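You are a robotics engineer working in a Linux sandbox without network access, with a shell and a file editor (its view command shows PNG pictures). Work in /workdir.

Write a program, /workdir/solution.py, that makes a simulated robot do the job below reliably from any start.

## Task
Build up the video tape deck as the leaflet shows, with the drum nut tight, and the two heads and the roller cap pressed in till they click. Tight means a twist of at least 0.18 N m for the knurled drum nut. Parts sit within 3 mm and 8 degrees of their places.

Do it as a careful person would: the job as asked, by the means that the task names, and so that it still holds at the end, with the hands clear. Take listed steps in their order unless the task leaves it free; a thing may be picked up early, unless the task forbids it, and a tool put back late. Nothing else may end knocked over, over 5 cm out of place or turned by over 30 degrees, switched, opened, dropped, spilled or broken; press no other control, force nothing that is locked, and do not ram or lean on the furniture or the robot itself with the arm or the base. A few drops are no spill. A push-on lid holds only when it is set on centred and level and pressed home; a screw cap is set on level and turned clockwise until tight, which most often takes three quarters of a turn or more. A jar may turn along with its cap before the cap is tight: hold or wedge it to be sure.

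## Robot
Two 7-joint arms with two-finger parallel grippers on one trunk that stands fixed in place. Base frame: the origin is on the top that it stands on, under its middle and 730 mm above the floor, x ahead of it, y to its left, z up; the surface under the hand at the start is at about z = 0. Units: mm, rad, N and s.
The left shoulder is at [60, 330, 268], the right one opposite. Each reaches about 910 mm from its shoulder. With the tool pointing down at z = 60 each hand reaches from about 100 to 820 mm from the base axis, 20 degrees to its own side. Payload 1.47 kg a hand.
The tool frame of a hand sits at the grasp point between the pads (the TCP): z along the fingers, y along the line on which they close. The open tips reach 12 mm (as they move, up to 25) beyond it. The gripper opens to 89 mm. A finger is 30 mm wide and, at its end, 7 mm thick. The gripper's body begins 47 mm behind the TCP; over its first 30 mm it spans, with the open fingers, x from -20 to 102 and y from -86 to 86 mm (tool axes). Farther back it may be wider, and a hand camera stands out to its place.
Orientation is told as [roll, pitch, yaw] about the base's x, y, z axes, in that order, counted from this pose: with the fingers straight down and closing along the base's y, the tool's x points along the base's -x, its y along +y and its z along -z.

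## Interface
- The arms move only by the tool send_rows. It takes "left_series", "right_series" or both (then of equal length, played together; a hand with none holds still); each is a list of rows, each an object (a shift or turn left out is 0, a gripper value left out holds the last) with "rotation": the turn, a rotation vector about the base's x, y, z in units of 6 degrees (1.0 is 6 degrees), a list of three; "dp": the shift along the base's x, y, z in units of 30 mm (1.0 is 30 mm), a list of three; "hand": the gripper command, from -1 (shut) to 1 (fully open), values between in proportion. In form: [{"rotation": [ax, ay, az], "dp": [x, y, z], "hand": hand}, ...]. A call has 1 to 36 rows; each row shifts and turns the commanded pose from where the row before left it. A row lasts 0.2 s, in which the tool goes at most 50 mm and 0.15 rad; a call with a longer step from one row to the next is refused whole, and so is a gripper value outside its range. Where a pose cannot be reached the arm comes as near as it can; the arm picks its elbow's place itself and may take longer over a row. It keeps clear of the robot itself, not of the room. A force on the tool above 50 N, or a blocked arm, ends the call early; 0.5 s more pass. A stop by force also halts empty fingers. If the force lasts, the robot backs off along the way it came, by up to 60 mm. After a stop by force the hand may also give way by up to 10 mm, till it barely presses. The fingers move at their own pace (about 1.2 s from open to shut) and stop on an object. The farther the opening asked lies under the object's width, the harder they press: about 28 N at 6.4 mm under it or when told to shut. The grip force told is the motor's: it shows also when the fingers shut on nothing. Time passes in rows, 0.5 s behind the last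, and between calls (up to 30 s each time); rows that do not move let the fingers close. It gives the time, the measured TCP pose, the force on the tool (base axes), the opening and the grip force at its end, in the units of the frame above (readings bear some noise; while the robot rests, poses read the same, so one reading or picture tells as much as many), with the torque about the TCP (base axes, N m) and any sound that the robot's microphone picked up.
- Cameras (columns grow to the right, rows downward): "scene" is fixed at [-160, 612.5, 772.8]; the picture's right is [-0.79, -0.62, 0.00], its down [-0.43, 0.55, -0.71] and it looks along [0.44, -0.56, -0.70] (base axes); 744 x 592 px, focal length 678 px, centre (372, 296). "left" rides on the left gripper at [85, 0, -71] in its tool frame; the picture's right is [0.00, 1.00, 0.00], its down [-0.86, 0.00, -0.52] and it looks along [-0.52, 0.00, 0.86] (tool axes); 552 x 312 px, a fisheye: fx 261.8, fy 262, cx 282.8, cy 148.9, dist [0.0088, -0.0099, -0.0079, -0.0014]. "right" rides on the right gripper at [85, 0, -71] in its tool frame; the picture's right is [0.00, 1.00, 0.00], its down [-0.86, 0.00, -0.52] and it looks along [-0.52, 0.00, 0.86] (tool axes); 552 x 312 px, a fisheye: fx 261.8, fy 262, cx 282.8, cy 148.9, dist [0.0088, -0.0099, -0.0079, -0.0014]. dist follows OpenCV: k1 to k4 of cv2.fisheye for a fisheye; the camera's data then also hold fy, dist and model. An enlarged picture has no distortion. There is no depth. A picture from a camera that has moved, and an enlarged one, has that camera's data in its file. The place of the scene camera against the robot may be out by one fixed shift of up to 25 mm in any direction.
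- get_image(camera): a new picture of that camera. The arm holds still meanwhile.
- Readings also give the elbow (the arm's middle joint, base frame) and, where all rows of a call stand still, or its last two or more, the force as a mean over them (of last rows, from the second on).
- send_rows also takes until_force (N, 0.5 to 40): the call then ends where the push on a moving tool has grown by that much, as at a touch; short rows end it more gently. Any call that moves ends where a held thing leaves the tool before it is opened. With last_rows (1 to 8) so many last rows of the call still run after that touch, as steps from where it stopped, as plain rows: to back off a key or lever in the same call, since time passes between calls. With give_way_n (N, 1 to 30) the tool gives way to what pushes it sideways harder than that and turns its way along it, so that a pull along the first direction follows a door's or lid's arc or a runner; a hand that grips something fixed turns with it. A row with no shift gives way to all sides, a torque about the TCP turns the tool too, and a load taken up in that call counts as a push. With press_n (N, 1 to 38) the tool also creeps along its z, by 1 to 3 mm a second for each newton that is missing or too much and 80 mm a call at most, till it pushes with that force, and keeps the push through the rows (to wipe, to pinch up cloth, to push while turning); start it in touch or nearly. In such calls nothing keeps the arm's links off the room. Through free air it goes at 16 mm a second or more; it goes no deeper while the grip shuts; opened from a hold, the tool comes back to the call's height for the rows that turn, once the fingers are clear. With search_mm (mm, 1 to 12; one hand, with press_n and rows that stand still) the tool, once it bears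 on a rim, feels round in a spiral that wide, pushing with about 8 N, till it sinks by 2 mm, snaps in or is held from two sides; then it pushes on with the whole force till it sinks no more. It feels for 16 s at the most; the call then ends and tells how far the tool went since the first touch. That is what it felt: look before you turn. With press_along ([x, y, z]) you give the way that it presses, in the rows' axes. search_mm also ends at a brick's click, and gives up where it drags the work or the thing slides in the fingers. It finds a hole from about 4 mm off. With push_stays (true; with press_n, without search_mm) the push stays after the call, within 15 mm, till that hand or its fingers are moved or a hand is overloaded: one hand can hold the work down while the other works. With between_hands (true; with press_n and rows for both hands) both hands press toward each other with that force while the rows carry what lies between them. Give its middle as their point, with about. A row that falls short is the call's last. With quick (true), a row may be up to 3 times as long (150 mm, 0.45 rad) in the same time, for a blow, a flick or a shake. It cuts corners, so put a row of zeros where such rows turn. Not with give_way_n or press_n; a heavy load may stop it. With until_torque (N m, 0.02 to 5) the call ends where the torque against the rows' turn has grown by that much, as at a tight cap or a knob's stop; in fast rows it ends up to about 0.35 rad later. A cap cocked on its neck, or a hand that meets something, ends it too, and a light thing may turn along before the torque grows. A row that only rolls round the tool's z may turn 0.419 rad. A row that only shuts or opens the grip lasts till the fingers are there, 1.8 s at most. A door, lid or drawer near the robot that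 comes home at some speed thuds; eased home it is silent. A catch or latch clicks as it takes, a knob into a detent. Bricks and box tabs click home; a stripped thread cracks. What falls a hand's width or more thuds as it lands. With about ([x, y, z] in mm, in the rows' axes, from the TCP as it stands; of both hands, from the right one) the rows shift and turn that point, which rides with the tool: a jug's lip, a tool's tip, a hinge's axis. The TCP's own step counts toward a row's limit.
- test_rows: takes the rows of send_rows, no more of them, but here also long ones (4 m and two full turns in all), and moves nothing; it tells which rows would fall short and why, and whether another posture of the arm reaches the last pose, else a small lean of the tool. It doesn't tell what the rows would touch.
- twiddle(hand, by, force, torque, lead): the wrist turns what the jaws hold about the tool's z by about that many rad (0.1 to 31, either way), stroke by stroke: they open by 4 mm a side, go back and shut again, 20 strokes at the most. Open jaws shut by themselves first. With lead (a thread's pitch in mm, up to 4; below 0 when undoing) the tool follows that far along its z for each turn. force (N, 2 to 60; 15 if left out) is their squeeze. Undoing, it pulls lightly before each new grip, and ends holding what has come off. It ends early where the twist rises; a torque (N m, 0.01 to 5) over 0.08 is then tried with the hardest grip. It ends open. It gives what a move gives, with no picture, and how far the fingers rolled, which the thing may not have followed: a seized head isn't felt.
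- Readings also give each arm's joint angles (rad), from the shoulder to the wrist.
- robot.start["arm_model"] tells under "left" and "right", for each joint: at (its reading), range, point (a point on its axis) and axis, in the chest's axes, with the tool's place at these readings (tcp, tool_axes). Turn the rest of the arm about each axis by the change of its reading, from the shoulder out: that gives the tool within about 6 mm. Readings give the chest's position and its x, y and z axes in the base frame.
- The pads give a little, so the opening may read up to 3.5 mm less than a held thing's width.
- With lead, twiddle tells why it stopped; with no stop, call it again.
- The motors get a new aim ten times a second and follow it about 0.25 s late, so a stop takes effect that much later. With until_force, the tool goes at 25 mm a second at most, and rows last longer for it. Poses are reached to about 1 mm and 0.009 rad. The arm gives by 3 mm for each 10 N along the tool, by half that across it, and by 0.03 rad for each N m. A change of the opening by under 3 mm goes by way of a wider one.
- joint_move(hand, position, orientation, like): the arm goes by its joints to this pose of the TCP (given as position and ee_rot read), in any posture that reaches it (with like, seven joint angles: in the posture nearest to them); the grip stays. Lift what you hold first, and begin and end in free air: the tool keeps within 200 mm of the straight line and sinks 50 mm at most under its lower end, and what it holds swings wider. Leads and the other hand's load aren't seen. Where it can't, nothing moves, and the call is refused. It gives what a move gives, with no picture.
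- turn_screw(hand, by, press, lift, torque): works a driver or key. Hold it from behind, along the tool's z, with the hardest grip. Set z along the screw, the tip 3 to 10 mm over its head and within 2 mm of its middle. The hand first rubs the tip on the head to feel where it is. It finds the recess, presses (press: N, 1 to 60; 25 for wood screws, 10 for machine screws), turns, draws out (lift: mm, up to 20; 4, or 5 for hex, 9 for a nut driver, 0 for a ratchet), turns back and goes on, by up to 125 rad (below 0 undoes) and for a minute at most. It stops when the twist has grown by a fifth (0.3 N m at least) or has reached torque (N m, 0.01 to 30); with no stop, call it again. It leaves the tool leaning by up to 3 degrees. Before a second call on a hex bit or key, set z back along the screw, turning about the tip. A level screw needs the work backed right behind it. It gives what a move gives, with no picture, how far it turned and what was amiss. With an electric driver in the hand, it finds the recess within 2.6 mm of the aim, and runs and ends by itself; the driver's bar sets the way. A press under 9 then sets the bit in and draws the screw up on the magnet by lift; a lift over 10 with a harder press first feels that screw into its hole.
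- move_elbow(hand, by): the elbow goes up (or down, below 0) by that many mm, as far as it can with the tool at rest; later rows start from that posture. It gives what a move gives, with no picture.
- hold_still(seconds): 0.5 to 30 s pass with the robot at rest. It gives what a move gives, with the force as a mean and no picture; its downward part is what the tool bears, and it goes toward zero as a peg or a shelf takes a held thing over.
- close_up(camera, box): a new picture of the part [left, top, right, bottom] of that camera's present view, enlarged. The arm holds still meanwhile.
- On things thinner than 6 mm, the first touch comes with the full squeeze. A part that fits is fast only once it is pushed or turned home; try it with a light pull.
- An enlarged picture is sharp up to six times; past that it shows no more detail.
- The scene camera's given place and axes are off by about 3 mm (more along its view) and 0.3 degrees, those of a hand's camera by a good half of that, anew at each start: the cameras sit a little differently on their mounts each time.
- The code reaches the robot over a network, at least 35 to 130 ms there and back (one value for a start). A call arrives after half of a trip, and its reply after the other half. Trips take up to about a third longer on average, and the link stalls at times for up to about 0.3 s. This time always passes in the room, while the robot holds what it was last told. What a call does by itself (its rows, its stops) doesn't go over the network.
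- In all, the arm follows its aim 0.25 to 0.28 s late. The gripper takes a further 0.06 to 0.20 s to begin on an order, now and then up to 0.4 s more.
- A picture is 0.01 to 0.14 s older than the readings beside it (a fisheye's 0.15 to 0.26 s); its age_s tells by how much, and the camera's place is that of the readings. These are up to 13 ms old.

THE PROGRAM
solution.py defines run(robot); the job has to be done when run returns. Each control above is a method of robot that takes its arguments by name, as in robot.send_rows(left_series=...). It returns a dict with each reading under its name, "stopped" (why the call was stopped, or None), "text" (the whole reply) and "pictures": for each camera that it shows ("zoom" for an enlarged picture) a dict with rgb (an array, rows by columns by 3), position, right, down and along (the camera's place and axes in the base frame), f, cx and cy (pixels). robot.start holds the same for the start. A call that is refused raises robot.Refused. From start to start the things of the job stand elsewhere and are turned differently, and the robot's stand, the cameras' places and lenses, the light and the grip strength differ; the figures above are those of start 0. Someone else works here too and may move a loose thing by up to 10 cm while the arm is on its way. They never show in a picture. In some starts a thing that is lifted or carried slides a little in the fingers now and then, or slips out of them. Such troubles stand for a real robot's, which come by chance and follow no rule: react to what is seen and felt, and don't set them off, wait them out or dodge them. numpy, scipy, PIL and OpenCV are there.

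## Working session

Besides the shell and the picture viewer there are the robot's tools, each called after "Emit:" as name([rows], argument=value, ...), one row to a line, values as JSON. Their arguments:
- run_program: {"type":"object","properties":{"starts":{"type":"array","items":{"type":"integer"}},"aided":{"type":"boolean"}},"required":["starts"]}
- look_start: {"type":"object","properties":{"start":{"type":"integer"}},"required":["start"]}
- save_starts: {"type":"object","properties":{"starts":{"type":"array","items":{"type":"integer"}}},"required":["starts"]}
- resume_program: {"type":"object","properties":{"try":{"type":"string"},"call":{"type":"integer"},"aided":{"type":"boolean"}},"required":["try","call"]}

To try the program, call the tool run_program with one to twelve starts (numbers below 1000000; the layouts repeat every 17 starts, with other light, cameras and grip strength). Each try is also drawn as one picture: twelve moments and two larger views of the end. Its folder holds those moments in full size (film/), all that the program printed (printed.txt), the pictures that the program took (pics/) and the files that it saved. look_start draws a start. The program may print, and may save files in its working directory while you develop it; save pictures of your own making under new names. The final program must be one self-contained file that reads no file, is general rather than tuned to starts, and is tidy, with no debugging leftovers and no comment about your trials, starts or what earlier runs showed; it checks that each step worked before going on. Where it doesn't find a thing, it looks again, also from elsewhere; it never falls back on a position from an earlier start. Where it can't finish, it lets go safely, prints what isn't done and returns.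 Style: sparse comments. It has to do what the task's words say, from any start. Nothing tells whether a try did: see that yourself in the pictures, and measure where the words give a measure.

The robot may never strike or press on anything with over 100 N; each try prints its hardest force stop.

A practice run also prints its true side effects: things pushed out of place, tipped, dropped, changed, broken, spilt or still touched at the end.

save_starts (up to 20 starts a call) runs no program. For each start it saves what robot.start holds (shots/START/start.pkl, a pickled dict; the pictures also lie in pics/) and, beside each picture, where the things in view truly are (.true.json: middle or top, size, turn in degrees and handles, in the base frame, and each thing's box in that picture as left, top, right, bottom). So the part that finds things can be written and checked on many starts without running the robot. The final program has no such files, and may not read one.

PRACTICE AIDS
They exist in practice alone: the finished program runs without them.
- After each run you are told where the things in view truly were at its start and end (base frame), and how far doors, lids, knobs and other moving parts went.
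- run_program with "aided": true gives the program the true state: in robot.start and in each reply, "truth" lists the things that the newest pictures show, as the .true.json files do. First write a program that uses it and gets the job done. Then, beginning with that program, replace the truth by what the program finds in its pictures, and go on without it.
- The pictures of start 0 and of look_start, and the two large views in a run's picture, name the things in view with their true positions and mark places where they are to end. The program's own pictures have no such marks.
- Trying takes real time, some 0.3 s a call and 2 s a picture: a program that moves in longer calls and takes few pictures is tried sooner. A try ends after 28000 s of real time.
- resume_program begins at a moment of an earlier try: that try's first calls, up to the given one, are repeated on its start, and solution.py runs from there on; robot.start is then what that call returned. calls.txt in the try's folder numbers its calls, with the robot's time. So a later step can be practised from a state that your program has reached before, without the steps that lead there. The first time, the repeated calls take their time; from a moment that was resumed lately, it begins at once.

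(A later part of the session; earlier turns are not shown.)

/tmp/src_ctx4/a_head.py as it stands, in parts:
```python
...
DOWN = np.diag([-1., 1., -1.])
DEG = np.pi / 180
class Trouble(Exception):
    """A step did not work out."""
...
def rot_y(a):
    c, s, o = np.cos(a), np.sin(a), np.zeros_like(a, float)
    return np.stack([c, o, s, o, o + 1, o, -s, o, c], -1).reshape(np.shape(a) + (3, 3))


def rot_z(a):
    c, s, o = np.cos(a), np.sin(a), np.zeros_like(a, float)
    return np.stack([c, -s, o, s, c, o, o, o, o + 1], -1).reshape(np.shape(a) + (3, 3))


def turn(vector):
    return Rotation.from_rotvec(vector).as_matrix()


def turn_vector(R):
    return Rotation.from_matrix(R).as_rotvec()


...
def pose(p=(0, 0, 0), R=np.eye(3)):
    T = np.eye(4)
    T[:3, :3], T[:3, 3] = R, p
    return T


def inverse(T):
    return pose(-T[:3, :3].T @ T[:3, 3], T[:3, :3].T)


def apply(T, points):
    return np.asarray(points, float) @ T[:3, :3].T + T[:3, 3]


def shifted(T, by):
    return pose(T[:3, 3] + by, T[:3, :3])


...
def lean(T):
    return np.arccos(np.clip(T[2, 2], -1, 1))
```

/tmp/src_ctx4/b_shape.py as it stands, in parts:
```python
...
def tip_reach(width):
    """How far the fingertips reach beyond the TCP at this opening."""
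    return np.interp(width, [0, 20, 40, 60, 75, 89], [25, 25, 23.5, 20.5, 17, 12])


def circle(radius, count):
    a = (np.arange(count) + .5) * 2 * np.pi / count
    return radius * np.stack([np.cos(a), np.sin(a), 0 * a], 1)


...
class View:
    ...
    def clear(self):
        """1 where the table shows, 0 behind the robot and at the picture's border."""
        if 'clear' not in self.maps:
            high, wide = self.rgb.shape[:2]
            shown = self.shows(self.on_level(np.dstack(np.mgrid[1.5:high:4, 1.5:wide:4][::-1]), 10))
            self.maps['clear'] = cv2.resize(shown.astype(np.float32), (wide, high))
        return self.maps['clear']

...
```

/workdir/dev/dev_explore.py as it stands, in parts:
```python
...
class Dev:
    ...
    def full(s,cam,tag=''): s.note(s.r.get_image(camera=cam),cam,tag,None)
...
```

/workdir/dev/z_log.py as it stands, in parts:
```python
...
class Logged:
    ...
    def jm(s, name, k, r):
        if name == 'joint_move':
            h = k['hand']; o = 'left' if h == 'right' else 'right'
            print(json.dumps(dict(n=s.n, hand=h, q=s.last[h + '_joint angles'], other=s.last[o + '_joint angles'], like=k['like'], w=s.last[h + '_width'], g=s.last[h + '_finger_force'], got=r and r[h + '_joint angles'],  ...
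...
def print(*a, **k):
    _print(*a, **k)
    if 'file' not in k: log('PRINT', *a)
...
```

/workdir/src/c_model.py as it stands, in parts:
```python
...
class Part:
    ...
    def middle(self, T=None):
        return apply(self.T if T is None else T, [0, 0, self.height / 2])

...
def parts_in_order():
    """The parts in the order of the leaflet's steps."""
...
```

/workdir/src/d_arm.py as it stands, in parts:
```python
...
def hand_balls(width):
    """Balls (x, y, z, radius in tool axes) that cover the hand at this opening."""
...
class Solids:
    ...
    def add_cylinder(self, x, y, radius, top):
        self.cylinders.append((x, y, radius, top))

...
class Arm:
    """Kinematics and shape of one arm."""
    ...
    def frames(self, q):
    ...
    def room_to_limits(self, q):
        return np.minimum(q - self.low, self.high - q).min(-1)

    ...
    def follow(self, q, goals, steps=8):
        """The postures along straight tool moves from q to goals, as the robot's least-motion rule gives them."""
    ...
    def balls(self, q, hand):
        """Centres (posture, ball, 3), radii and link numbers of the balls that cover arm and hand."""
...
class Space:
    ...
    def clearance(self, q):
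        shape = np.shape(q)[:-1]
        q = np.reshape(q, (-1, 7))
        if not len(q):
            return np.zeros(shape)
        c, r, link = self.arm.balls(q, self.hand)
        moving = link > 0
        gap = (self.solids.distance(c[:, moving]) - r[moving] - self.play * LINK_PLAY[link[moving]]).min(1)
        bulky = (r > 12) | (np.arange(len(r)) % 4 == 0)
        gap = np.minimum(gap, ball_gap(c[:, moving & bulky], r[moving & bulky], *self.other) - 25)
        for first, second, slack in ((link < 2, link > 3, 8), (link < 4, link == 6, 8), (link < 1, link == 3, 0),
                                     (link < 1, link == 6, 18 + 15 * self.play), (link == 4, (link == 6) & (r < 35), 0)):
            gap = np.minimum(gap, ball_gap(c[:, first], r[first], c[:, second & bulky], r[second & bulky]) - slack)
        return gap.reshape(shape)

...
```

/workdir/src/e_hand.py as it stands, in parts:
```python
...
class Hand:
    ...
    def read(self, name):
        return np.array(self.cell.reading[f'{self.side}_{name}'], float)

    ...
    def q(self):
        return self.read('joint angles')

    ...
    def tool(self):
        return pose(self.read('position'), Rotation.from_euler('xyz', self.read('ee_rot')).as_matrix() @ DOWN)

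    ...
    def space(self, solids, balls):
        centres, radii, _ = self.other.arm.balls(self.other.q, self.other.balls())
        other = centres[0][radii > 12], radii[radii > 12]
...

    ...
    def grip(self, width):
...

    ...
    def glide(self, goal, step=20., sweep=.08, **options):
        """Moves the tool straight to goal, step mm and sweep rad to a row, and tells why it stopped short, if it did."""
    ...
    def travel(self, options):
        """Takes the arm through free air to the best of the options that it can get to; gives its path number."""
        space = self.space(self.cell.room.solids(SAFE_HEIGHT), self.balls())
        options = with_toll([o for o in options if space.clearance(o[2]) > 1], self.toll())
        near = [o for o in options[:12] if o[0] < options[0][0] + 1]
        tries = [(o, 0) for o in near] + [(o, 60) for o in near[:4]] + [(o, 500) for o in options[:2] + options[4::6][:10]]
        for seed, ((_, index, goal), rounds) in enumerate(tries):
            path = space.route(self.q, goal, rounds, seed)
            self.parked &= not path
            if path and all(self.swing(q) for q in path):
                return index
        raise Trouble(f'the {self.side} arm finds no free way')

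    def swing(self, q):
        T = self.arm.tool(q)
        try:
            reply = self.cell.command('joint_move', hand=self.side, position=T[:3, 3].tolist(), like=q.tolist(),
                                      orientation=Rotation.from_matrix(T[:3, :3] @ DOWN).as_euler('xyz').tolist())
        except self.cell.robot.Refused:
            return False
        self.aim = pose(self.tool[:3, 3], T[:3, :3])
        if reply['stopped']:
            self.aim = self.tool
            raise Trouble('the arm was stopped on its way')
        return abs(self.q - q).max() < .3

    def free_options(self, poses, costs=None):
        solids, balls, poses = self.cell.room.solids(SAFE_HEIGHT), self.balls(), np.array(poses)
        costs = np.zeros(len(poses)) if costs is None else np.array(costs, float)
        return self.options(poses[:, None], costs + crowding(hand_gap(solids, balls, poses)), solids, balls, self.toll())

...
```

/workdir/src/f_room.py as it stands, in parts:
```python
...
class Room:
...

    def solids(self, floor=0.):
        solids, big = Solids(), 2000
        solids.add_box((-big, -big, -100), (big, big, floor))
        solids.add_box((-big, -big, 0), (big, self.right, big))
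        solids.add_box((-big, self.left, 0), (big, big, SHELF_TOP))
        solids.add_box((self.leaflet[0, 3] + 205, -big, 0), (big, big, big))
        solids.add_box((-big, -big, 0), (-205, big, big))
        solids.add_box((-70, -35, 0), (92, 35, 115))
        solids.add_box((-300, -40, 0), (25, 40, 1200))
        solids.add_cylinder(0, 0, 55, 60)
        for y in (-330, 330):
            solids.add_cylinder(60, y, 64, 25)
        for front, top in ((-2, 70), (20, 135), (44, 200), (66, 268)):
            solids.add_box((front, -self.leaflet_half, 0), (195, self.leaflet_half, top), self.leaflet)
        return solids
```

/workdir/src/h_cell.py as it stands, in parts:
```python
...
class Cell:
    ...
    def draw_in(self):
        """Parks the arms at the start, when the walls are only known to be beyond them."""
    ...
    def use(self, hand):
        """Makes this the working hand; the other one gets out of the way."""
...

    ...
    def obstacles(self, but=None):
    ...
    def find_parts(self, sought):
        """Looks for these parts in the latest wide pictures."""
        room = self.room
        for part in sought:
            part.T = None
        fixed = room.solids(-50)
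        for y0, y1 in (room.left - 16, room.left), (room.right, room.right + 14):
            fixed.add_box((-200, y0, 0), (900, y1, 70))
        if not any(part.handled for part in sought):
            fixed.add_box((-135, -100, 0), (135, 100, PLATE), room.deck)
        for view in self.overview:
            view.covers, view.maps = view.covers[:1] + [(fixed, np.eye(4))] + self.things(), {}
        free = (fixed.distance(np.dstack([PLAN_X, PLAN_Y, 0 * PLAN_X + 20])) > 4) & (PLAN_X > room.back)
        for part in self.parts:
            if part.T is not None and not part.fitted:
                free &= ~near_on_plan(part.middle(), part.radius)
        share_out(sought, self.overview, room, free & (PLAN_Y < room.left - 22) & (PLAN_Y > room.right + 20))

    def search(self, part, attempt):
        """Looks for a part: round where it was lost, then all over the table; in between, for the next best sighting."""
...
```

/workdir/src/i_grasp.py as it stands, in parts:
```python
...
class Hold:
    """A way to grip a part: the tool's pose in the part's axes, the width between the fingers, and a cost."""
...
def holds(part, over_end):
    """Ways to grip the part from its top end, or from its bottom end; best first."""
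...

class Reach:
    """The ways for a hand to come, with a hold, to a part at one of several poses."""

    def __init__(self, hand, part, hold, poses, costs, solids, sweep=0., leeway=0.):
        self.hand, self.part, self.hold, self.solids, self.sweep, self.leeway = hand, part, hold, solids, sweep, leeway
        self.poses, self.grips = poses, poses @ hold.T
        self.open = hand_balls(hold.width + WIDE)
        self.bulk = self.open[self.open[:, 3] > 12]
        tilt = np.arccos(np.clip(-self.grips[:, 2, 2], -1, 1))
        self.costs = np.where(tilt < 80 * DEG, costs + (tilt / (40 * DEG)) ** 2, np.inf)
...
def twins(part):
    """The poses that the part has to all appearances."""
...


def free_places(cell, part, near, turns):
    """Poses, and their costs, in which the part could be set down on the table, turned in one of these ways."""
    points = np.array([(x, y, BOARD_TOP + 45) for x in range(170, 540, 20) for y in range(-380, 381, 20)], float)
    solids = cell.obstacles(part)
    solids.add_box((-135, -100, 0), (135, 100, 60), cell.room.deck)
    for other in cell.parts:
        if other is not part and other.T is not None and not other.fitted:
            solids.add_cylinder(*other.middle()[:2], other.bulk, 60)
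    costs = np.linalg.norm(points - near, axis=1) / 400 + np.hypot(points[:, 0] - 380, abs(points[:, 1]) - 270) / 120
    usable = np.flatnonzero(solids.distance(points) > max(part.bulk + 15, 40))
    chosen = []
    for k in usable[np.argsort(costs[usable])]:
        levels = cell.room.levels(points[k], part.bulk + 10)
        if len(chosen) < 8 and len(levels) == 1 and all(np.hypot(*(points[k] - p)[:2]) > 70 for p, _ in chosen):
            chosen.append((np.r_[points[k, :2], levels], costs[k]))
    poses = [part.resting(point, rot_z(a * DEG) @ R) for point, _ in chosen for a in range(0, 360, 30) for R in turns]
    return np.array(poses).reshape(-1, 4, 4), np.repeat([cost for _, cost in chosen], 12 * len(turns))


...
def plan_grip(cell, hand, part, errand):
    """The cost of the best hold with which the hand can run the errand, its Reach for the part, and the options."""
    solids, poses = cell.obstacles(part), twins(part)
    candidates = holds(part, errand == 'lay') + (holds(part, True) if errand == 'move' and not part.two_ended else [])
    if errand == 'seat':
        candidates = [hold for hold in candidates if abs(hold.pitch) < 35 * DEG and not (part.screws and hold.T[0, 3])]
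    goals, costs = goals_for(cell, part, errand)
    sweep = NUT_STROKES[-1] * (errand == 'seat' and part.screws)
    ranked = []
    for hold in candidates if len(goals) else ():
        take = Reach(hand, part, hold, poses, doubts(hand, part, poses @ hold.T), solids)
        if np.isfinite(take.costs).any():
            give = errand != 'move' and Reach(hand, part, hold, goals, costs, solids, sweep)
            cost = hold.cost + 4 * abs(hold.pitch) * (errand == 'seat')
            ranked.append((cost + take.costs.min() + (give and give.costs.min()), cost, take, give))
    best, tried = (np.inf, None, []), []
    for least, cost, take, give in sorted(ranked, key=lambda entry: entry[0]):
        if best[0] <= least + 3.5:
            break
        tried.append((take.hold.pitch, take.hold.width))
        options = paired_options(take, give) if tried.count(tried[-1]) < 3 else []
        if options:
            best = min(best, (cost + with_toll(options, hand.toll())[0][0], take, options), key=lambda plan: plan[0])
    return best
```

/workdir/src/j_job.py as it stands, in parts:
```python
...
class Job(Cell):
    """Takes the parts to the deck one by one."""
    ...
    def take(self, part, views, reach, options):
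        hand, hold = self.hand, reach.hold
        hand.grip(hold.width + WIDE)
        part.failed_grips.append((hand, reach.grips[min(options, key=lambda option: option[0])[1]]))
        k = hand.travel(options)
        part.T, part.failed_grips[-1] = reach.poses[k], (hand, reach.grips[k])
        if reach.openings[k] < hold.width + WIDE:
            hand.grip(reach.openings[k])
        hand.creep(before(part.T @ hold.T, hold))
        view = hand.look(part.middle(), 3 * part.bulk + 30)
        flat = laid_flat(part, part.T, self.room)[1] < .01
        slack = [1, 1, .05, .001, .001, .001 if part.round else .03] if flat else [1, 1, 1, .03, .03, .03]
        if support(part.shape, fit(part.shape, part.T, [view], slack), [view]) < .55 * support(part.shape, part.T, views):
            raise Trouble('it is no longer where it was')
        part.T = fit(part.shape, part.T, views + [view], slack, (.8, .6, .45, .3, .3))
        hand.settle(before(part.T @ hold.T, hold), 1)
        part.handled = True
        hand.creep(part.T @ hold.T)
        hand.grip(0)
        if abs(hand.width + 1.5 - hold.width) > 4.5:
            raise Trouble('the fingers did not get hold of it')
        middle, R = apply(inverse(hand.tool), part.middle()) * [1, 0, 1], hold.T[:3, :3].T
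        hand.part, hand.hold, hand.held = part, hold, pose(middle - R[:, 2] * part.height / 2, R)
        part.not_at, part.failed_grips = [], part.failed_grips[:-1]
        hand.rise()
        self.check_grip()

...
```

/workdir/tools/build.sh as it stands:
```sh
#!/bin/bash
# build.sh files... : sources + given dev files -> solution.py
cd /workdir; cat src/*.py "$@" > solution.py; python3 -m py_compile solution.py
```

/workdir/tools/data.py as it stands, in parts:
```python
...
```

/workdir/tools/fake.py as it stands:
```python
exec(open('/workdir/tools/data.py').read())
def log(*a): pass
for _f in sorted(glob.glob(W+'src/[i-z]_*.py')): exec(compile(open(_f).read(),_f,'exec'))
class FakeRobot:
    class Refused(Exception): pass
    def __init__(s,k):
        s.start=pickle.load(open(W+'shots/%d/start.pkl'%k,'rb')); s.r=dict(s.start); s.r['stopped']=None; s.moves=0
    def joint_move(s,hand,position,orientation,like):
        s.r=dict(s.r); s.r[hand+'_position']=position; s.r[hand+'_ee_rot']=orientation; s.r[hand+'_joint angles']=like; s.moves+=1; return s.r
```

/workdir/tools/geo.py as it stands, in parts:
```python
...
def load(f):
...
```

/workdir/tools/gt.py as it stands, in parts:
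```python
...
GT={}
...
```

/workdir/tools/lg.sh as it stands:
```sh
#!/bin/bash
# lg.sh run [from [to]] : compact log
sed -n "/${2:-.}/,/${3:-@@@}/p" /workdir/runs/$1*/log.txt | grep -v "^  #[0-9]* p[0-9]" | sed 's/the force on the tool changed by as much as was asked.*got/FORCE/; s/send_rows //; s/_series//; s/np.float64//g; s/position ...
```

```bash
cd /workdir && python3 - <<'EOF'
import re
def sub(f,a,b):
    s=open(f).read(); assert s.count(a)==1,(f,a,s.count(a)); open(f,'w').write(s.replace(a,b))
sub('src/f_room.py','''    def solids(self, floor=0.):
''','''    def solids(self, floor=0., round_bases=86.):
        """The room and the robot's trunk; the robot keeps its hands well off the bases of its arms."""
''')
sub('src/f_room.py','''            solids.add_cylinder(60, y, 64, 25)
''','''            solids.add_cylinder(60, y, 64, 25)
            solids.add_cylinder(60, y, round_bases, 165)
''')
sub('src/h_cell.py','room.solids(-50)','room.solids(-50, 48)')
sub('src/i_grasp.py','''class Reach:
''','''def pinches(part):
    """Ways to pinch the part from above, across any level direction, just as it lies."""
    axis, found = part.T[:3, 2 if part.round else abs(part.T[2, :3]).argmin()], []
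    for yaw in np.arctan2(axis[1], axis[0]) + np.arange(0, 360, 30) * DEG:
        points = apply(part.T, part.shape.points) @ rot_z(yaw)
        across = points[:, 1]
        sides = points[across < across.min() + .1], points[across > across.max() - .1]
        low, high = np.max([side.min(0) for side in sides], 0), np.min([side.max(0) for side in sides], 0)
        width, skew = np.ptp(across), np.hypot(*np.maximum(low - high, 0)[::2])
        touch = pose(R=rot_z(yaw)) @ pose([*(low + high)[:2] / 2, high[2]])
        for pitch in np.arange(-45, 46, 15) * DEG:
            for depth in (4, 7, 11, 16):
                T = inverse(part.T) @ touch @ pose(R=rot_y(pitch) @ DOWN) @ pose((0, 0, depth - tip_reach(width)))
                found.append(Hold(part, T, width, pitch, 10 * skew / width + max(8 - depth, 0) / 2))
    return found


class Reach:
''')
sub('src/i_grasp.py','''    solids, poses = cell.obstacles(part), twins(part)
    candidates = holds(part, errand == 'lay') + (holds(part, True) if errand == 'move' and not part.two_ended else [])
''','''    solids = cell.obstacles(part)
    poses, candidates = (part.T[None], pinches(part)) if errand == 'move' else (twins(part), holds(part, errand == 'lay'))
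''')
sub('src/i_grasp.py','''        tried.append((take.hold.pitch, take.hold.width))
''','''        tried.append(take.hold.T[:3, :3].round(2).tolist())
''')
sub('src/j_job.py','''        middle, R = apply(inverse(hand.tool), part.middle()) * [1, 0, 1], hold.T[:3, :3].T
        hand.part, hand.hold, hand.held = part, hold, pose(middle - R[:, 2] * part.height / 2, R)
''','''        off = apply(inverse(hand.tool), part.middle()) - part.middle(inverse(hold.T))
        hand.part, hand.hold, hand.held = part, hold, shifted(inverse(hold.T), off * [1, 0, 1])
''')
sub('src/e_hand.py','''            if path and all(self.swing(q) for q in path):
''','''            if path and all(self.swing(q) or self.steer(q, space) for q in path):
''')
sub('src/e_hand.py','''    def free_options(self''','''    def steer(self, q, space):
        """Takes the tool along the joint move to q by rows, as long as the postures that the robot will pick are clear."""
        for waypoint in np.linspace(self.q, q, int(abs(q - self.q).max() / .4) + 2)[1:]:
            (trail,), (miss,) = self.arm.follow(self.q, self.arm.tool(waypoint))
            needed = min(space.clearance(np.array([self.q, waypoint])).min() - 2, 8)
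            if miss > 1 or space.clearance(trail).min() < needed or self.arm.room_to_limits(trail).min() < .1:
                return False
            if self.glide(self.arm.tool(waypoint), 25, .1):
                raise Trouble('the arm was stopped on its way')
        return abs(self.q - q).max() < .3 or self.swing(q)

    def free_options(self''')
EOF
cat > /tmp/t_steer.py <<'EOF'
exec(open('/workdir/tools/fake.py').read())
import json
st=pickle.load(open(W+'shots/0/start.pkl','rb'))
arms={s:Arm(s,st) for s in('left','right')}
rows=[]
for f in sorted(glob.glob(W+'runs/016*/jm.txt')):
    seen=set()
    for l in open(f):
        d=json.loads(l)
        if d['got'] is None and d['n'] not in seen:
            seen.add(d['n']); a=arms[d['hand']]; q=np.array(d['q']); g=np.array(d['like']); p=q; worst=9; ms=0
            for w in np.linspace(q,g,int(abs(g-q).max()/.4)+2)[1:]:
                (tr,),(m,)=a.follow(p,a.tool(w)); p=tr[-1]; worst=min(worst,a.room_to_limits(tr).min()); ms=max(ms,m)
            T0,T1=a.tool(q),a.tool(g)
            print(f[-22:-7],d['n'],'g%.0f'%d['g'],'dq %.1f'%abs(g-q).max(),'tilt %.0f>%.0f'%(np.arccos(-T0[2,2])/DEG,np.arccos(-T1[2,2])/DEG),'end %.2f lim %.2f miss %.1f'%(abs(p-g).max(),worst,ms))
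EOF
python3 /tmp/t_steer.py; ls runs | tail -10
```

```text
uns/016_start56 518 g26 dq 1.5 tilt 47>30 end 0.39 lim 0.98 miss 0.0
uns/016_start56 549 g26 dq 0.6 tilt 33>54 end 0.30 lim 0.86 miss 0.0
uns/016_start56 588 g26 dq 1.1 tilt 48>25 end 1.89 lim -1.00 miss 0.0
uns/016_start56 589 g26 dq 0.9 tilt 48>34 end 1.31 lim -0.30 miss 0.0
uns/016_start56 617 g26 dq 1.2 tilt 44>0 end 2.54 lim -0.60 miss 0.0
uns/016_start56 619 g26 dq 1.7 tilt 45>0 end 1.23 lim -0.10 miss 0.0
uns/016_start56 680 g26 dq 2.8 tilt 45>45 end 0.63 lim 0.80 miss 0.0
uns/016_start56 826 g26 dq 1.3 tilt 32>54 end 0.92 lim 0.72 miss 0.7
uns/016_start58 415 g28 dq 0.7 tilt 9>0 end 0.43 lim 0.52 miss 0.0
uns/016_start58 661 g28 dq 1.1 tilt 16>59 end 0.03 lim 0.44 miss 0.0
uns/016_start60 379 g28 dq 1.1 tilt 0>63 end 0.47 lim 0.56 miss 0.0
uns/016_start60 458 g28 dq 0.4 tilt 22>10 end 0.34 lim 0.80 miss 0.0
uns/016_start62 295 g28 dq 1.1 tilt 25>11 end 0.91 lim 0.62 miss 0.0
uns/016_start62 296 g28 dq 0.6 tilt 36>29 end 0.55 lim 0.69 miss 0.0
uns/016_start62 298 g28 dq 1.3 tilt 45>63 end 0.54 lim 1.02 miss 0.0
uns/016_start62 686 g28 dq 1.7 tilt 36>0 end 2.72 lim -0.41 miss 0.0
uns/016_start62 687 g28 dq 1.8 tilt 36>0 end 2.65 lim -1.15 miss 0.1
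uns/016_start62 688 g28 dq 1.8 tilt 36>0 end 2.65 lim -1.15 miss 0.1
uns/016_start62 689 g28 dq 1.1 tilt 36>54 end 0.12 lim 0.55 miss 0.0
uns/016_start62 717 g28 dq 1.6 tilt 46>0 end 2.63 lim -1.17 miss 0.0
uns/016_start66 125 g28 dq 2.0 tilt 15>15 end 0.01 lim 0.53 miss 0.3
uns/016_start66 126 g28 dq 1.0 tilt 53>15 end 0.11 lim 0.52 miss 4.2
uns/016_start66 127 g28 dq 1.0 tilt 53>15 end 0.16 lim 0.52 miss 0.1
uns/016_start66 164 g27 dq 1.3 tilt 0>44 end 0.12 lim 0.44 miss 0.6
uns/016_start66 165 g28 dq 2.1 tilt 62>0 end 0.80 lim 0.63 miss 0.2
uns/016_start66 197 g27 dq 0.8 tilt 0>8 end 1.24 lim 0.50 miss 0.0
uns/016_start66 198 g27 dq 0.6 tilt 0>13 end 0.48 lim 0.73 miss 0.0
uns/016_start66 200 g27 dq 1.7 tilt 10>50 end 1.56 lim 0.52 miss 0.0
uns/016_start66 201 g27 dq 0.6 tilt 15>22 end 0.36 lim 0.92 miss 0.0
015_start41
015_start43
016_start52
016_start54
016_start56
016_start58
016_start60
016_start62
016_start64
016_start66
```

```bash
cd /workdir && cat > /tmp/t_ref.py <<'EOF'
exec(open('/workdir/tools/fake.py').read())
import json
st=pickle.load(open(W+'shots/0/start.pkl','rb'))
arms={s:Arm(s,st) for s in('left','right')}
X=[];Y=[];I=[]
for f in sorted(glob.glob(W+'runs/01[3-6]*/jm.txt')):
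    for l in open(f):
        d=json.loads(l)
        if d['g']<5: continue
        a=arms[d['hand']]; q=np.array(d['q']); g=np.array(d['like'])
        Q=np.linspace(q,g,21); R,t=a.frames(Q); R=R[6]; t=t[6]
        tilt=np.arccos(-R[:,2,2].clip(-1,1))/DEG
        up=np.einsum('nij,j->ni',R,R[0][2])   # where the start's up goes
        tip=np.arccos(up[:,2].clip(-1,1))/DEG
        c,r,link=a.balls(Q,hand_balls(d['w'])); low=(c[:,link==6,2]-r[link==6]).min(1)
        loww=(c[:,(link==5)|(link==4),2]-r[(link==5)|(link==4)]).min(1)
        tw=turn_vector(R[-1]@R[0].T); sl=turn(tw*np.linspace(0,1,21)[:,None])@R[0]
        dev=np.linalg.norm(turn_vector(R@sl.transpose(0,2,1)),axis=1).max()/DEG
        X.append([tilt[0],tilt[-1],tilt.max(),tilt.max()-max(tilt[0],tilt[-1]),tip[-1],tip.max(),tip.max()-tip[-1],low[0],low[-1],low.min(),loww.min(),t[0,2],t[-1,2],t[:,2].min(),abs(g-q).max(),np.linalg.norm(t[-1]-t[0]),dev,d['w'],np.linalg.norm(tw)/DEG]); Y.append(d['got'] is None); I.append((f[-19:-7],d['n']))
names='tilt0 tilt1 tiltmax tiltover tip1 tipmax tipover low0 low1 lowmin loww z0 z1 zmin dq dist dev w turn'.split()
X=np.array(X);Y=np.array(Y); print(len(Y),Y.sum()); pickle.dump((X,Y,I,names),open('/tmp/ref.pkl','wb'))
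def tree(ix,depth,pre=''):
    y=Y[ix]; 
    if depth==0 or y.all() or not y.any(): print(pre,'->',y.sum(),'/',len(y)); return
    best=None
    for j in range(X.shape[1]):
        o=np.argsort(X[ix,j]); ys=y[o]; c=np.cumsum(ys)[:-1]; n=np.arange(1,len(ys)); c2=ys.sum()-c; n2=len(ys)-n
        g=c*(1-c/n)+c2*(1-c2/n2); k=g.argmin()
        if best is None or g[k]<best[0]: best=(g[k],j,(X[ix,j][o][k]+X[ix,j][o][k+1])/2)
    _,j,th=best
    print(pre,names[j],'<%.1f'%th); tree(ix[X[ix,j]<th],depth-1,pre+'   '); print(pre,'else'); tree(ix[X[ix,j]>=th],depth-1,pre+'   ')
tree(np.arange(len(Y)),3)
EOF
python3 /tmp/t_ref.py
```

```text
759 381
 tiltmax <37.8
    tiltover <7.8
       w <58.0
          -> 7 / 282
       else
          -> 11 / 24
    else
       low1 <145.8
          -> 2 / 7
       else
          -> 14 / 15
 else
    dev <4.1
       turn <101.5
          -> 3 / 36
       else
          -> 7 / 8
    else
       tiltover <0.0
          -> 0 / 0
       else
          -> 337 / 387
```

```bash
cd /workdir && cat > /tmp/t_ref2.py <<'EOF'
import pickle,numpy as np,cv2
X,Y,I,names=pickle.load(open('/tmp/ref.pkl','rb'))
pairs=[('tiltmax','dev'),('tip1','tipmax'),('tipmax','tipover'),('tiltmax','tiltover'),('dq','dev'),('tipover','dev')]
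im=np.full((840,1260,3),255,np.uint8)
for k,(a,b) in enumerate(pairs):
    x,y=X[:,names.index(a)],X[:,names.index(b)]; ox,oy=k%3*420+20,k//3*420+400
    xm,ym=np.percentile(x,98),np.percentile(y,95)
    for u,v,r in zip(x,y,Y): cv2.circle(im,(int(ox+min(u/xm,1)*380),int(oy-min(v/ym,1)*370)),2,(0,0,255) if r else (0,150,0),-1)
    cv2.putText(im,'%s(%.1f) vs %s(%.1f)'%(a,xm,b,ym),(ox,oy-380),0,.5,(0,0,0)); cv2.rectangle(im,(ox,oy),(ox+380,oy-370),(200,200,200))
cv2.imwrite('/workdir/out/ref.png',im)
EOF
python3 /tmp/t_ref2.py
```

```text
(no output)
```

View /workdir/out/ref.png

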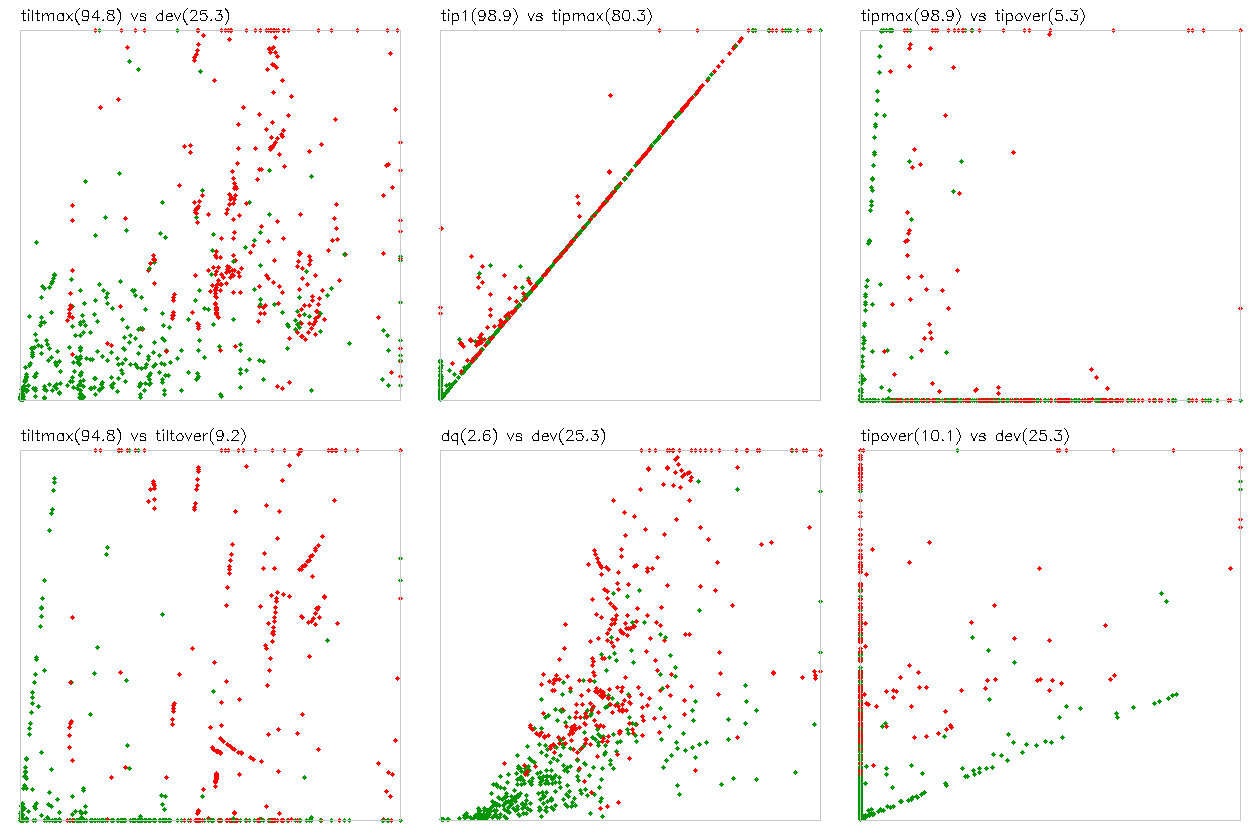

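```bash
cd /workdir && python3 - <<'EOF'
import pickle,numpy as np
np.set_printoptions(precision=1,suppress=True,linewidth=220)
X,Y,I,names=pickle.load(open('/tmp/ref.pkl','rb'))
dq,dev=X[:,names.index('dq')],X[:,names.index('dev')]
print(names)
for k in np.flatnonzero(Y&((dq<.58)|(dev<3.5))): print(I[k],X[k])
for a,b in((0,.2),(.2,.3),(.3,.4),(.4,.5),(.5,.6),(.6,.8),(.8,1.2),(1.2,9)): m=(dq>=a)&(dq<b); print(a,b,Y[m].sum(),m.sum())
EOF
grep -h REFUSED runs/016*/log.txt | sed 's/{.*}//' | sort | uniq -c
```

```text
['tilt0', 'tilt1', 'tiltmax', 'tiltover', 'tip1', 'tipmax', 'tipover', 'low0', 'low1', 'lowmin', 'loww', 'z0', 'z1', 'zmin', 'dq', 'dist', 'dev', 'w', 'turn']
('/015_start37', 413) [ 66.7 118.1 118.1   0.   64.1  64.1   0.  552.1 807.3 552.1 566.9 600.2 941.7 600.2   0.5 522.    1.6  57.5  71.9]
('/015_start40', 86) [ 57.1  56.7  65.6   8.5  77.9  77.9   0.  265.4 305.2 265.4 365.6 321.3 333.3 321.3   1.1 139.7   0.8  18.  123.1]
('/015_start40', 86) [ 57.1  58.4  67.2   8.9  76.2  76.2   0.  265.4 319.4 265.4 372.2 321.3 347.7 321.3   1.2 157.7   1.2  18.  124.1]
('/015_start40', 86) [ 57.1  55.2  64.2   7.   78.4  78.4   0.  265.4 287.9 265.4 356.  321.3 315.9 315.9   1.1 130.3   0.9  18.  122.7]
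('/015_start40', 86) [ 57.1  55.2  64.2   7.   78.4  78.4   0.  265.4 287.9 265.4 356.  321.3 315.9 315.9   1.1 130.3   0.9  18.  122.7]
('/015_start43', 139) [ 67.   98.8  98.8   0.  101.  101.    0.  319.5 533.2 319.5 375.5 389.8 608.  389.8   0.9 232.5   3.5  13.8 102.9]
('/015_start43', 139) [ 67.   94.9  94.9   0.  100.3 100.3   0.  319.5 517.6 319.5 375.5 389.8 581.7 389.8   1.  219.    2.6  13.8 103.5]
('/015_start43', 139) [ 67.   92.6  92.6   0.   99.7  99.7   0.  319.5 505.2 319.5 375.5 389.8 562.7 389.8   1.  217.7   1.9  13.8 104.2]
('/016_start60', 458) [ 21.7  10.3  21.8   0.   11.9  11.9   0.  195.2 148.  147.1 307.9 225.  176.5 175.9   0.4 146.3   3.9  13.6  26.9]
('/016_start62', 296) [ 35.6  29.2  36.6   1.1  16.   16.    0.  208.  124.2 124.2 269.  237.  155.7 155.7   0.6 124.6   3.3  26.7  37. ]
('/016_start66', 198) [  0.2  13.   13.    0.   13.1  13.1   0.  198.  125.3 124.6 285.7 219.9 154.  153.3   0.6 252.5   3.1  58.   67. ]
('/016_start66', 200) [ 10.1  50.   50.    0.   40.1  40.1   0.  191.5 329.9 191.5 352.5 218.4 370.7 218.4   1.7 246.1   3.4  58.   53.6]
('/016_start66', 201) [ 15.   21.7  22.8   1.1   8.6   9.    0.4 214.7 120.4 120.4 277.9 244.1 153.6 153.6   0.6 132.3   3.7  58.   19.2]
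0 0.2 0 14
0.2 0.3 0 24
0.3 0.4 0 34
0.4 0.5 1 34
0.5 0.6 4 46
0.6 0.8 29 103
0.8 1.2 161 256
1.2 9 186 248
    200    REFUSED joint_move  it found no way there; nothing moved
```

```bash
cd /workdir && python3 - <<'EOF'
import re
def sub(f,a,b):
    s=open(f).read(); assert s.count(a)==1,(f,a,s.count(a)); open(f,'w').write(s.replace(a,b))
s=open('src/e_hand.py').read()
s=s[:s.index('    def steer(')]+s[s.index('    def free_options('):]
open('src/e_hand.py','w').write(s)
sub('src/e_hand.py','self.swing(q) or self.steer(q, space) for q','self.swing(q) for q')
sub('src/e_hand.py','''    def swing(self, q):
''','''    def swing(self, q, cuts=3):
        """Moves the joints to q; a move that the robot refuses, as it would swing a load too far, is cut in two."""
''')
sub('src/e_hand.py','''        except self.cell.robot.Refused:
            return False
''','''        except self.cell.robot.Refused:
            return cuts > 0 and self.swing((self.q + q) / 2, cuts - 1) and self.swing(q, cuts - 1)
''')
sub('src/d_arm.py','''(link < 1, link == 6, 18 + 15 * self.play)''','''(link < 1, link == 6, 25)''')
EOF
cat tools/par.sh; (python3 tools/t_plan.py 1 5 0 > /tmp/a.txt 2>&1 &  python3 tools/t_plan.py 11 15 2 > /tmp/b.txt 2>&1; wait); cat /tmp/a.txt /tmp/b.txt
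```

```text
#!/bin/bash
export OMP_NUM_THREADS=1 OPENBLAS_NUM_THREADS=1
cd /workdir; python3 $1 0 1 2 4 5 6 7 8 > /tmp/o1 2>&1 & python3 $1 10 11 12 13 14 15 16 > /tmp/o2 2>&1; wait; cat /tmp/o1 /tmp/o2
1 5p-15m3 3m3 2 3 (drum nut: there is no way to grip it) 4p-15 6p-15m3 4 3 4p-15m6 (large gear: there is no way to grip it) 4 1 5 66 69s
5 4p-15 4p-15 5p-15m3 3 6m3 (pinch roller: there is no way to grip it) 4m4 (guide roller: there is no way to grip it) 2 6p-15m4 2m4 (clutch wheel: there is no way to grip it) 3m6 3m3 73 102s
0 move3>stand9p60>4m4 5p-15 10p-15 2 stand8p-30>2 4 6p-15 5p-15m4 2 3 1 2 1 7p-30 95 81s
11 2m3 move4p-15m3>stand8p60>3 3 2 4 *6p-30 3 3 5p-15 *3p-30 2 4m4 3p-15 4p15 78 82s
15 *5 *5p-15 4m3 3m4 stand7p-15>3m4 3m4 8(roller cap: the right arm finds no free way) 8p-30 4p-15m4 6m5 2m4 3 4m4 2 91 65s
2 5p-15 5p-30m3 3 2 8 4p15 4m4 2 4 6p-30 2 *2m3 1 3 64 56s
```

```bash
cd /workdir && cat > /tmp/t_near.py <<'EOF'
exec(open('/workdir/tools/data.py').read())
P=parts_in_order()
for k in sorted(GT):
    for p,g in zip(P,GT[k]['parts']):
        m=p.middle(g['T']); d=np.hypot(m[0]-60,abs(m[1])-330)
        if d<150: print(k,p.name,m.round(0),'d %.0f'%d,'lean %.0f'%(lean(g['T'])/DEG), g['T'][:3,2].round(2))
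EOF
python3 /tmp/t_near.py; grep -h -i "itself\|clear of\|own " runs/01[56]*/log.txt | sed 's/.*g[0-9]* //' | sed 's/[0-9.]\+/N/g' | sort | uniq -c | sort -rn | head
```

```text
0 lower drum [177. 366.   9.] d 122 lean 0 [ 0. -0.  1.]
0 drum nut [171. 277.   7.] d 123 lean 0 [0. 0. 1.]
1 drum nut [168. 355.  12.] d 111 lean 46 [-0.67  0.28  0.69]
1 large gear [  45. -456.   10.] d 127 lean 0 [0. 0. 1.]
5 lower drum [195. 321.  18.] d 135 lean 0 [0. 0. 1.]
5 clutch wheel [ 165. -314.   17.] d 106 lean 25 [-0.42 -0.01  0.91]
6 erase head [202. 314.   6.] d 143 lean 92 [-0.99 -0.15 -0.03]
7 small gear [ 166. -253.   17.] d 131 lean 30 [-0.5   0.02  0.87]
10 guide roller [185. 370.  12.] d 132 lean 0 [ 0. -0.  1.]
11 pinch roller [ 161. -351.   20.] d 103 lean 0 [0. 0. 1.]
11 small gear [ 179. -293.   19.] d 124 lean 0 [-0. -0.  1.]
15 guide roller [148. 257.  12.] d 115 lean 0 [ 0. -0.  1.]
     16 >> set_down guide roller
     14 PRINT guide roller: there is no way to put it down as it is held
      5 >> set_down sound head
      5 >> set_down pinch roller
      4 >> set_down erase head
      3 >> set_down black reel
      2 >> set_down drum nut
      2 >> set_down clutch wheel
      1 >> set_down small gear
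      1 >> set_down roller cap
```

```bash
cd /workdir && W=420 tools/lg.sh 016_start52 'take drum nut' | head -40
```

```text
>> take drum nut
 #204 379s left=2 -> [299.9 350.1 519.7] F[0.5 0.3 0.9] M[0.01 0.0 -0.03] w40.1 g0 
 #205 382s joint_move hand=left -> [430.2 198.3 389.1] F[0.7 0.2 -0.6] M[0.01 -0.01 0.0] w40.1 g0 
 #206 383s joint_move hand=left -> [330.5 255.6 163.2] F[-0.5 0.4 -0.7] M[-0.01 0.0 0.0] w40.1 g0 
 #207 385s joint_move hand=left -> [230.8 344.8 182.2] F[0.3 0.3 0.6] M[0.02 0.0 -0.02] w40.1 g0 
 #208 386s joint_move hand=left -> [193.4 356.4 135.4] F[0.8 0.2 -0.2] M[-0.04 -0.02 0.01] w40.1 g0 
 #209 390s left=17 until_force=5 -> [193.8 356.7 53.3] F[0.1 0.1 -0.1] M[-0.01 -0.02 -0.01] w40.1 g0 
 #212 392s left=1 -> [193.7 356.9 53.5] F[-0.6 -0.2 0.1] M[-0.02 0.0 0.02] w40.1 g0 
 #213 394s left=6 until_force=5 -> [176.9 356.9 37.1] F[-0.6 -0.1 -0.4] M[0.0 0.01 0.0] w40.1 g0 left hand out of reach approached as far as the arm can: row 6 (row 6: the arm would meet the robot's body; short by 4.0 mm and 0.0 rad)
PRINT drum nut: the hand does not get to its place
>> back_off
 #215 401s left=20 until_force=12 -> [177.3 357.3 135.6] F[0.2 0.4 0.8] M[0.01 0.0 -0.04] w40.1 g0 
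>> inspect drum nut
 #216 402s joint_move hand=left -> [255.8 354.9 156.2] F[-0.5 0.8 0.5] M[0.0 0.02 -0.01] w40.1 g0 
 pin 1 1 [167.93 354.33 11.45] lean 46 share 0.82 edges 0.71
 #219 406s joint_move hand=left -> [251.8 208.5 132.8] F[0.0 0.6 -0.5] M[0.0 0.0 -0.02] w40.1 g0 
 pin 2 1 [168.15 354.32 12.88] lean 46 share 0.79 edges 0.73
 plan left seat None 0s
 #222 411s joint_move hand=left -> [229.3 380.0 520.3] F[-0.3 0.0 0.1] M[0.02 -0.03 0.05] w40.1 g0 
 plan right seat None 0s
 plan left stand None 1s
 plan right stand None 1s
 plan left move ('7.7' 'pitch -75' array([-18.71 0.  24.84]) (26.0)) 1s
 plan right move ('4.2' 'pitch -75' array([-18.71 0.  24.84]) (26.0)) 1s
>> take drum nut
 #223 417s right=2 -> [299.7 -350.0 520.0] F[0.2 -0.6 -0.4] M[-0.02 0.01 0.03] w39.9 g0 
 #224 419s joint_move hand=right -> [455.5 6.1 379.9] F[-0.4 0.0 0.1] M[0.03 0.01 0.02] w39.9 g0 
 #225 421s joint_move hand=right -> [179.4 347.9 131.8] F[-0.6 -0.2 0.0] M[0.01 0.0 0.01] w39.9 g0 
 #226 425s right=14 until_force=5 -> [179.1 350.1 61.5] F[-0.3 -0.2 0.3] M[-0.01 0.0 -0.01] w39.9 g0 
 #229 427s right=1 -> [180.1 350.0 61.6] F[-1.4 -1.0 -0.3] M[0.02 -0.05 0.03] w39.9 g0 
 #230 428s right=1 -> [180.6 349.8 61.4] F[0.2 0.2 -0.3] M[-0.04 -0.01 0.01] w39.9 g0 
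 #231 429s right=6 until_force=5 -> [177.8 351.7 55.0] F[0.2 -0.1 0.4] M[-0.01 0.02 0.0] w39.9 g0 right hand out of reach approached as far as the arm can: row 3 (row 3: the arm would meet the robot's body; short by 4.0 mm and 0.0 rad)
PRINT drum nut: the hand does not get to its place
>> back_off
 #233 434s right=16 until_force=12 -> [178.2 351.3 132.3] F[-0.4 -0.2 -0.4] M[-0.03 -0.03 0.03] w39.9 g0 
 #234 436s joint_move hand=right -> [447.8 17.0 380.1] F[0.6 -0.7 -0.6] M[0.01 -0.02 0.02] w39.9 g0 
 #235 439s joint_move hand=right -> [301.0 -349.0 520.1] F[-0.4 1.1 0.1] M[0.02 0.0 -0.03] w39.9 g0 
>> inspect drum nut
 #236 441s joint_move hand=left -> [250.7 324.5 156.6] F[0.8 -0.1 0.8] M[0.03 0.0 0.02] w40.1 g0 
 pin 1 1 [167.72 354.51 11.73] lean 46 share 0.82 edges 0.72
```

```bash
cd /workdir && ls dev && cat > dev/z_probe.py <<'EOF'
import json
def log(*a): pass
def run(robot):
    job = Job(robot); job.draw_in(); hand = job.use(job.hands[0]); out = open('probe.txt', 'w'); n = 0
    for yaw in range(0, 360, 30):
        R0 = rot_z(yaw * DEG) @ DOWN
        try: hand.travel(hand.free_options([pose((290, 300, 170), R0)]))
        except Trouble as e: print(yaw, e); continue
        for w in (25, 70):
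            hand.grip(w)
            for tilt in (0, 20, 40, 60):
                for z in (35, 65):
                    R = rot_y(tilt * DEG) @ R0; T = hand.tool; az = 15 * DEG
                    R = rot_z(-az) @ rot_y(tilt * DEG) @ rot_z(az) @ R0
                    d = np.array([np.cos(az), -np.sin(az), 0])
                    p0 = np.array([60, 330, z]) + 230 * d; p1 = p0 - 190 * d
                    rows = [{'dp': ((p0 - T[:3, 3]) / 30).tolist(), 'rotation': (turn_vector(R @ T[:3, :3].T) / (6 * DEG)).tolist()}, {'dp': (-d * 65 / 30).tolist()}] + [{'dp': (-d * 3 / 30).tolist()}] * 34
                    try: r = robot.test_rows(left_series=rows)
                    except robot.Refused as e: print(e); continue
                    if n < 2: print({k: v for k, v in r.items() if k != 'pictures' and 'text' in k}); print(list(r))
                    n += 1
                    print(json.dumps(dict(yaw=yaw, w=hand.width, tilt=tilt, z=z, R=R.tolist(), d=d.tolist(), q=hand.q.tolist(), text=r['text'])), file=out, flush=True)
EOF
tools/build.sh dev/z_probe.py
```

```text
base0.py
dev_explore.py
kin0.py
x_cell0.py
y_body.py
y_data.py
y_exp1.py
y_exp2.py
y_exp3.py
z_log.py
```

Emit:
run_program(starts=[52], aided=true)

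```text
start 52: the program ran to its end; ended at 87 s after 236 calls; force stops 0; side effects: none; picture: runs/017_start52/film.png
truly, at the start (base frame, mm): video tape deck middle [371.0, -72.0, 42.0], turned 88.0 degrees; large white gear middle [45.0, -456.0, 10.0], turned 1.0 degrees; small blue gear middle [590.0, -336.0, 10.0], turned -159.0 degrees; grey reel table middle [100.0, -122.0, 13.0], turned -53.0 degrees; black reel table middle [424.0, -303.0, 22.0], turned 120.0 degrees; orange clutch wheel middle [321.0, -420.0, 19.0], turned -46.0 degrees; dull lower drum middle [463.0, 325.0, 18.0], turned -130.0 degrees; green-topped head drum middle [320.0, 133.0, 14.0], turned -134.0 degrees; white guide roller middle [329.0, 226.0, 22.0], turned 107.0 degrees; white guide roller middle [170.0, 82.0, 13.0], turned -47.0 degrees; rubber pinch roller middle [330.0, -488.0, 11.0], turned -40.0 degrees; knurled drum nut middle [168.0, 355.0, 12.0], turned -126.0 degrees; red erase head middle [213.0, 16.0, 15.0], turned 159.0 degrees; silver sound head middle [218.0, 278.0, 24.0], turned -36.0 degrees; yellow roller cap middle [214.0, -341.0, 15.0], turned -10.0 degrees; drum and head board middle [329.0, 256.0, 5.0], turned -86.0 degrees
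truly, at the end (base frame, mm): video tape deck middle [371.0, -72.0, 42.0], turned 88.0 degrees; large white gear middle [45.0, -456.0, 10.0], turned 1.0 degrees; small blue gear middle [590.0, -336.0, 10.0], turned -159.0 degrees; grey reel table middle [100.0, -122.0, 13.0], turned -53.0 degrees; black reel table middle [424.0, -303.0, 22.0], turned 120.0 degrees; orange clutch wheel middle [321.0, -420.0, 19.0], turned -46.0 degrees; dull lower drum middle [463.0, 325.0, 18.0], turned -130.0 degrees; green-topped head drum middle [320.0, 133.0, 14.0], turned -134.0 degrees; white guide roller middle [329.0, 226.0, 22.0], turned 107.0 degrees; white guide roller middle [170.0, 82.0, 13.0], turned -47.0 degrees; rubber pinch roller middle [330.0, -488.0, 11.0], turned -40.0 degrees; knurled drum nut middle [168.0, 355.0, 12.0], turned -126.0 degrees; red erase head middle [213.0, 16.0, 15.0], turned 159.0 degrees; silver sound head middle [218.0, 278.0, 24.0], turned -36.0 degrees; yellow roller cap middle [214.0, -341.0, 15.0], turned -10.0 degrees; drum and head board middle [329.0, 256.0, 5.0], turned -86.0 degrees
{'text': "left hand would fall short: row 2, 3, 4, 5, 6, 7, 8, 9, 10, 11, 12, 13, 14, 15, 16, 17, 18, 19, 20, 21, 22, 23, 24, 25, 26, 27, 28, 29, 30, 31, 32, 33, 34, 35, 36 (row 2: the arm would meet the robot's body; short by 11.0 mm and 0.0 rad; no clear posture reaches the last pose from here)"}
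['stopped', 'text', 'left hand would fall short', 'truth', 'pictures']
{'text': "left hand would fall short: row 2, 3, 4, 5, 6, 7, 8, 9, 10, 11, 12, 13, 14, 15, 16, 17, 18, 19, 20, 21, 22, 23, 24, 25, 26, 27, 28, 29, 30, 31, 32, 33, 34, 35, 36 (row 2: the arm would meet the robot's body; short by 11.0 mm and 0.0 rad; no clear posture reaches the last pose from here)"}
['stopped', 'text', 'left hand would fall short', 'truth', 'pictures']
```

```bash
cd /workdir && cat > /tmp/t_probe.py <<'EOF'
exec(open('/workdir/tools/lib.py').read())
import json,re
D=[]
for l in open(W+'runs/017_start52/probe.txt'):
    d=json.loads(l); m=re.search(r'\(row (\d+): ([^;]*); short by ([\d.]+) mm and ([\d.]+)',d['text'])
    if not m: d['r']=None; d['why']=d['text'][:40]
    else:
        row=int(m[1]); d['r']=(230 if row==1 else 165-3*(row-2))+float(m[3]); d['why']=m[2]; d['row']=row
    D.append(d)
import collections; print(collections.Counter(d['why'] for d in D))
for w in (25,70):
  for z in (35,65):
    print('w',w,'z',z)
    for t in (0,20,40,60):
        print('  tilt',t,' '.join(('%4.0f%s'%(d['r'],' ' if 'body' in d['why'] and d['row']>1 else '?') if d['r'] else ' none') for d in D if abs(d['w']-w)<5 and d['z']==z and d['tilt']==t))
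pickle.dump(D,open('/tmp/probe.pkl','wb'))
EOF
python3 /tmp/t_probe.py
```

```text
Counter({"the arm would meet the robot's body": 188, 'joint 6, 7 at its end (1 is at the shoulder)': 4})
w 25 z 35
  tilt 0  176   133   147   145   124   129   129   126   147   146   132   178 
  tilt 20  140   110   122   122   110   103   104   111   124   122   111   143 
  tilt 40  110   117   115   116   117   109   110   117   116   116   117   109 
  tilt 60  115   117   115   116   117   113   115   238?  115   116   118   114 
w 25 z 65
  tilt 0  176   122   135   133   118   129   129   116   136   133   120   178 
  tilt 20  137   115   116   115   115   109   111   116   116   115   116   140 
  tilt 40  114   118   116   117   118   113   115   118   116   117   118   113 
  tilt 60  115   117   115   116   117   113   115   239?  115   116   118   114 
w 70 z 35
  tilt 0  176   133   160   158   124   129   129   128   161   159   132   178 
  tilt 20  140   126   133   133   124   100   104   126   134   133   124   143 
  tilt 40  109   124   129   130   123   104   109   125   129   130   123   104 
  tilt 60  106   118   121   122   116   102   107   238?  122   122   116   102 
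w 70 z 65
  tilt 0  176   125   150   147   122   129   129   126   151   148   122   178 
  tilt 20  137   126   133   133   124   103   108   127   134   133   125   140 
  tilt 40  109   124   129   130   123   104   109   125   129   130   123   104 
  tilt 60  106   118   119   119   116   102   107   239?  120   119   116   102 
```

```bash
cd /workdir && cat > /tmp/t_probe2.py <<'EOF'
exec(open('/workdir/tools/lib.py').read())
D=[d for d in pickle.load(open('/tmp/probe.pkl','rb')) if 'body' in d['why'] and d['row']>1]
im=np.full((900,900,3),255,np.uint8)
rows=[]
for d in D:
    b=hand_balls(d['w']); T=pose(np.array([0,0,d['z']])+np.array(d['d'])*d['r'],np.array(d['R'])); c=apply(T,b[:,:3]); rr=np.hypot(c[:,0],c[:,1])
    k=(rr-b[:,3]).argmin(); rows.append((rr[k]-b[k,3],c[k,2],b[k,3],d['tilt'],d['yaw'],d['w'],d['z']))
    d['rz']=np.c_[rr,c[:,2],b[:,3]]
    for r_,z_,q in d['rz']: cv2.circle(im,(int(r_*4),int(880-z_*4)),int(q*4),(200,200,200),1)
for r in rows: cv2.circle(im,(int(r[0]*4),int(880-r[1]*4)),4,(0,0,255) if r[2]<5 else (0,160,0) if r[2]<10 else (255,0,0) if r[2]!=25 else (255,0,255),-1)
for x in range(0,220,20): cv2.putText(im,str(x),(x*4,895),0,.4,(0,0,0)); cv2.putText(im,str(x),(0,880-x*4),0,.4,(0,0,0)); cv2.line(im,(x*4,0),(x*4,880),(230,230,255))
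cv2.imwrite(W+'out/ref.png',im)
EOF
python3 /tmp/t_probe2.py
```

```text
(no output)
```

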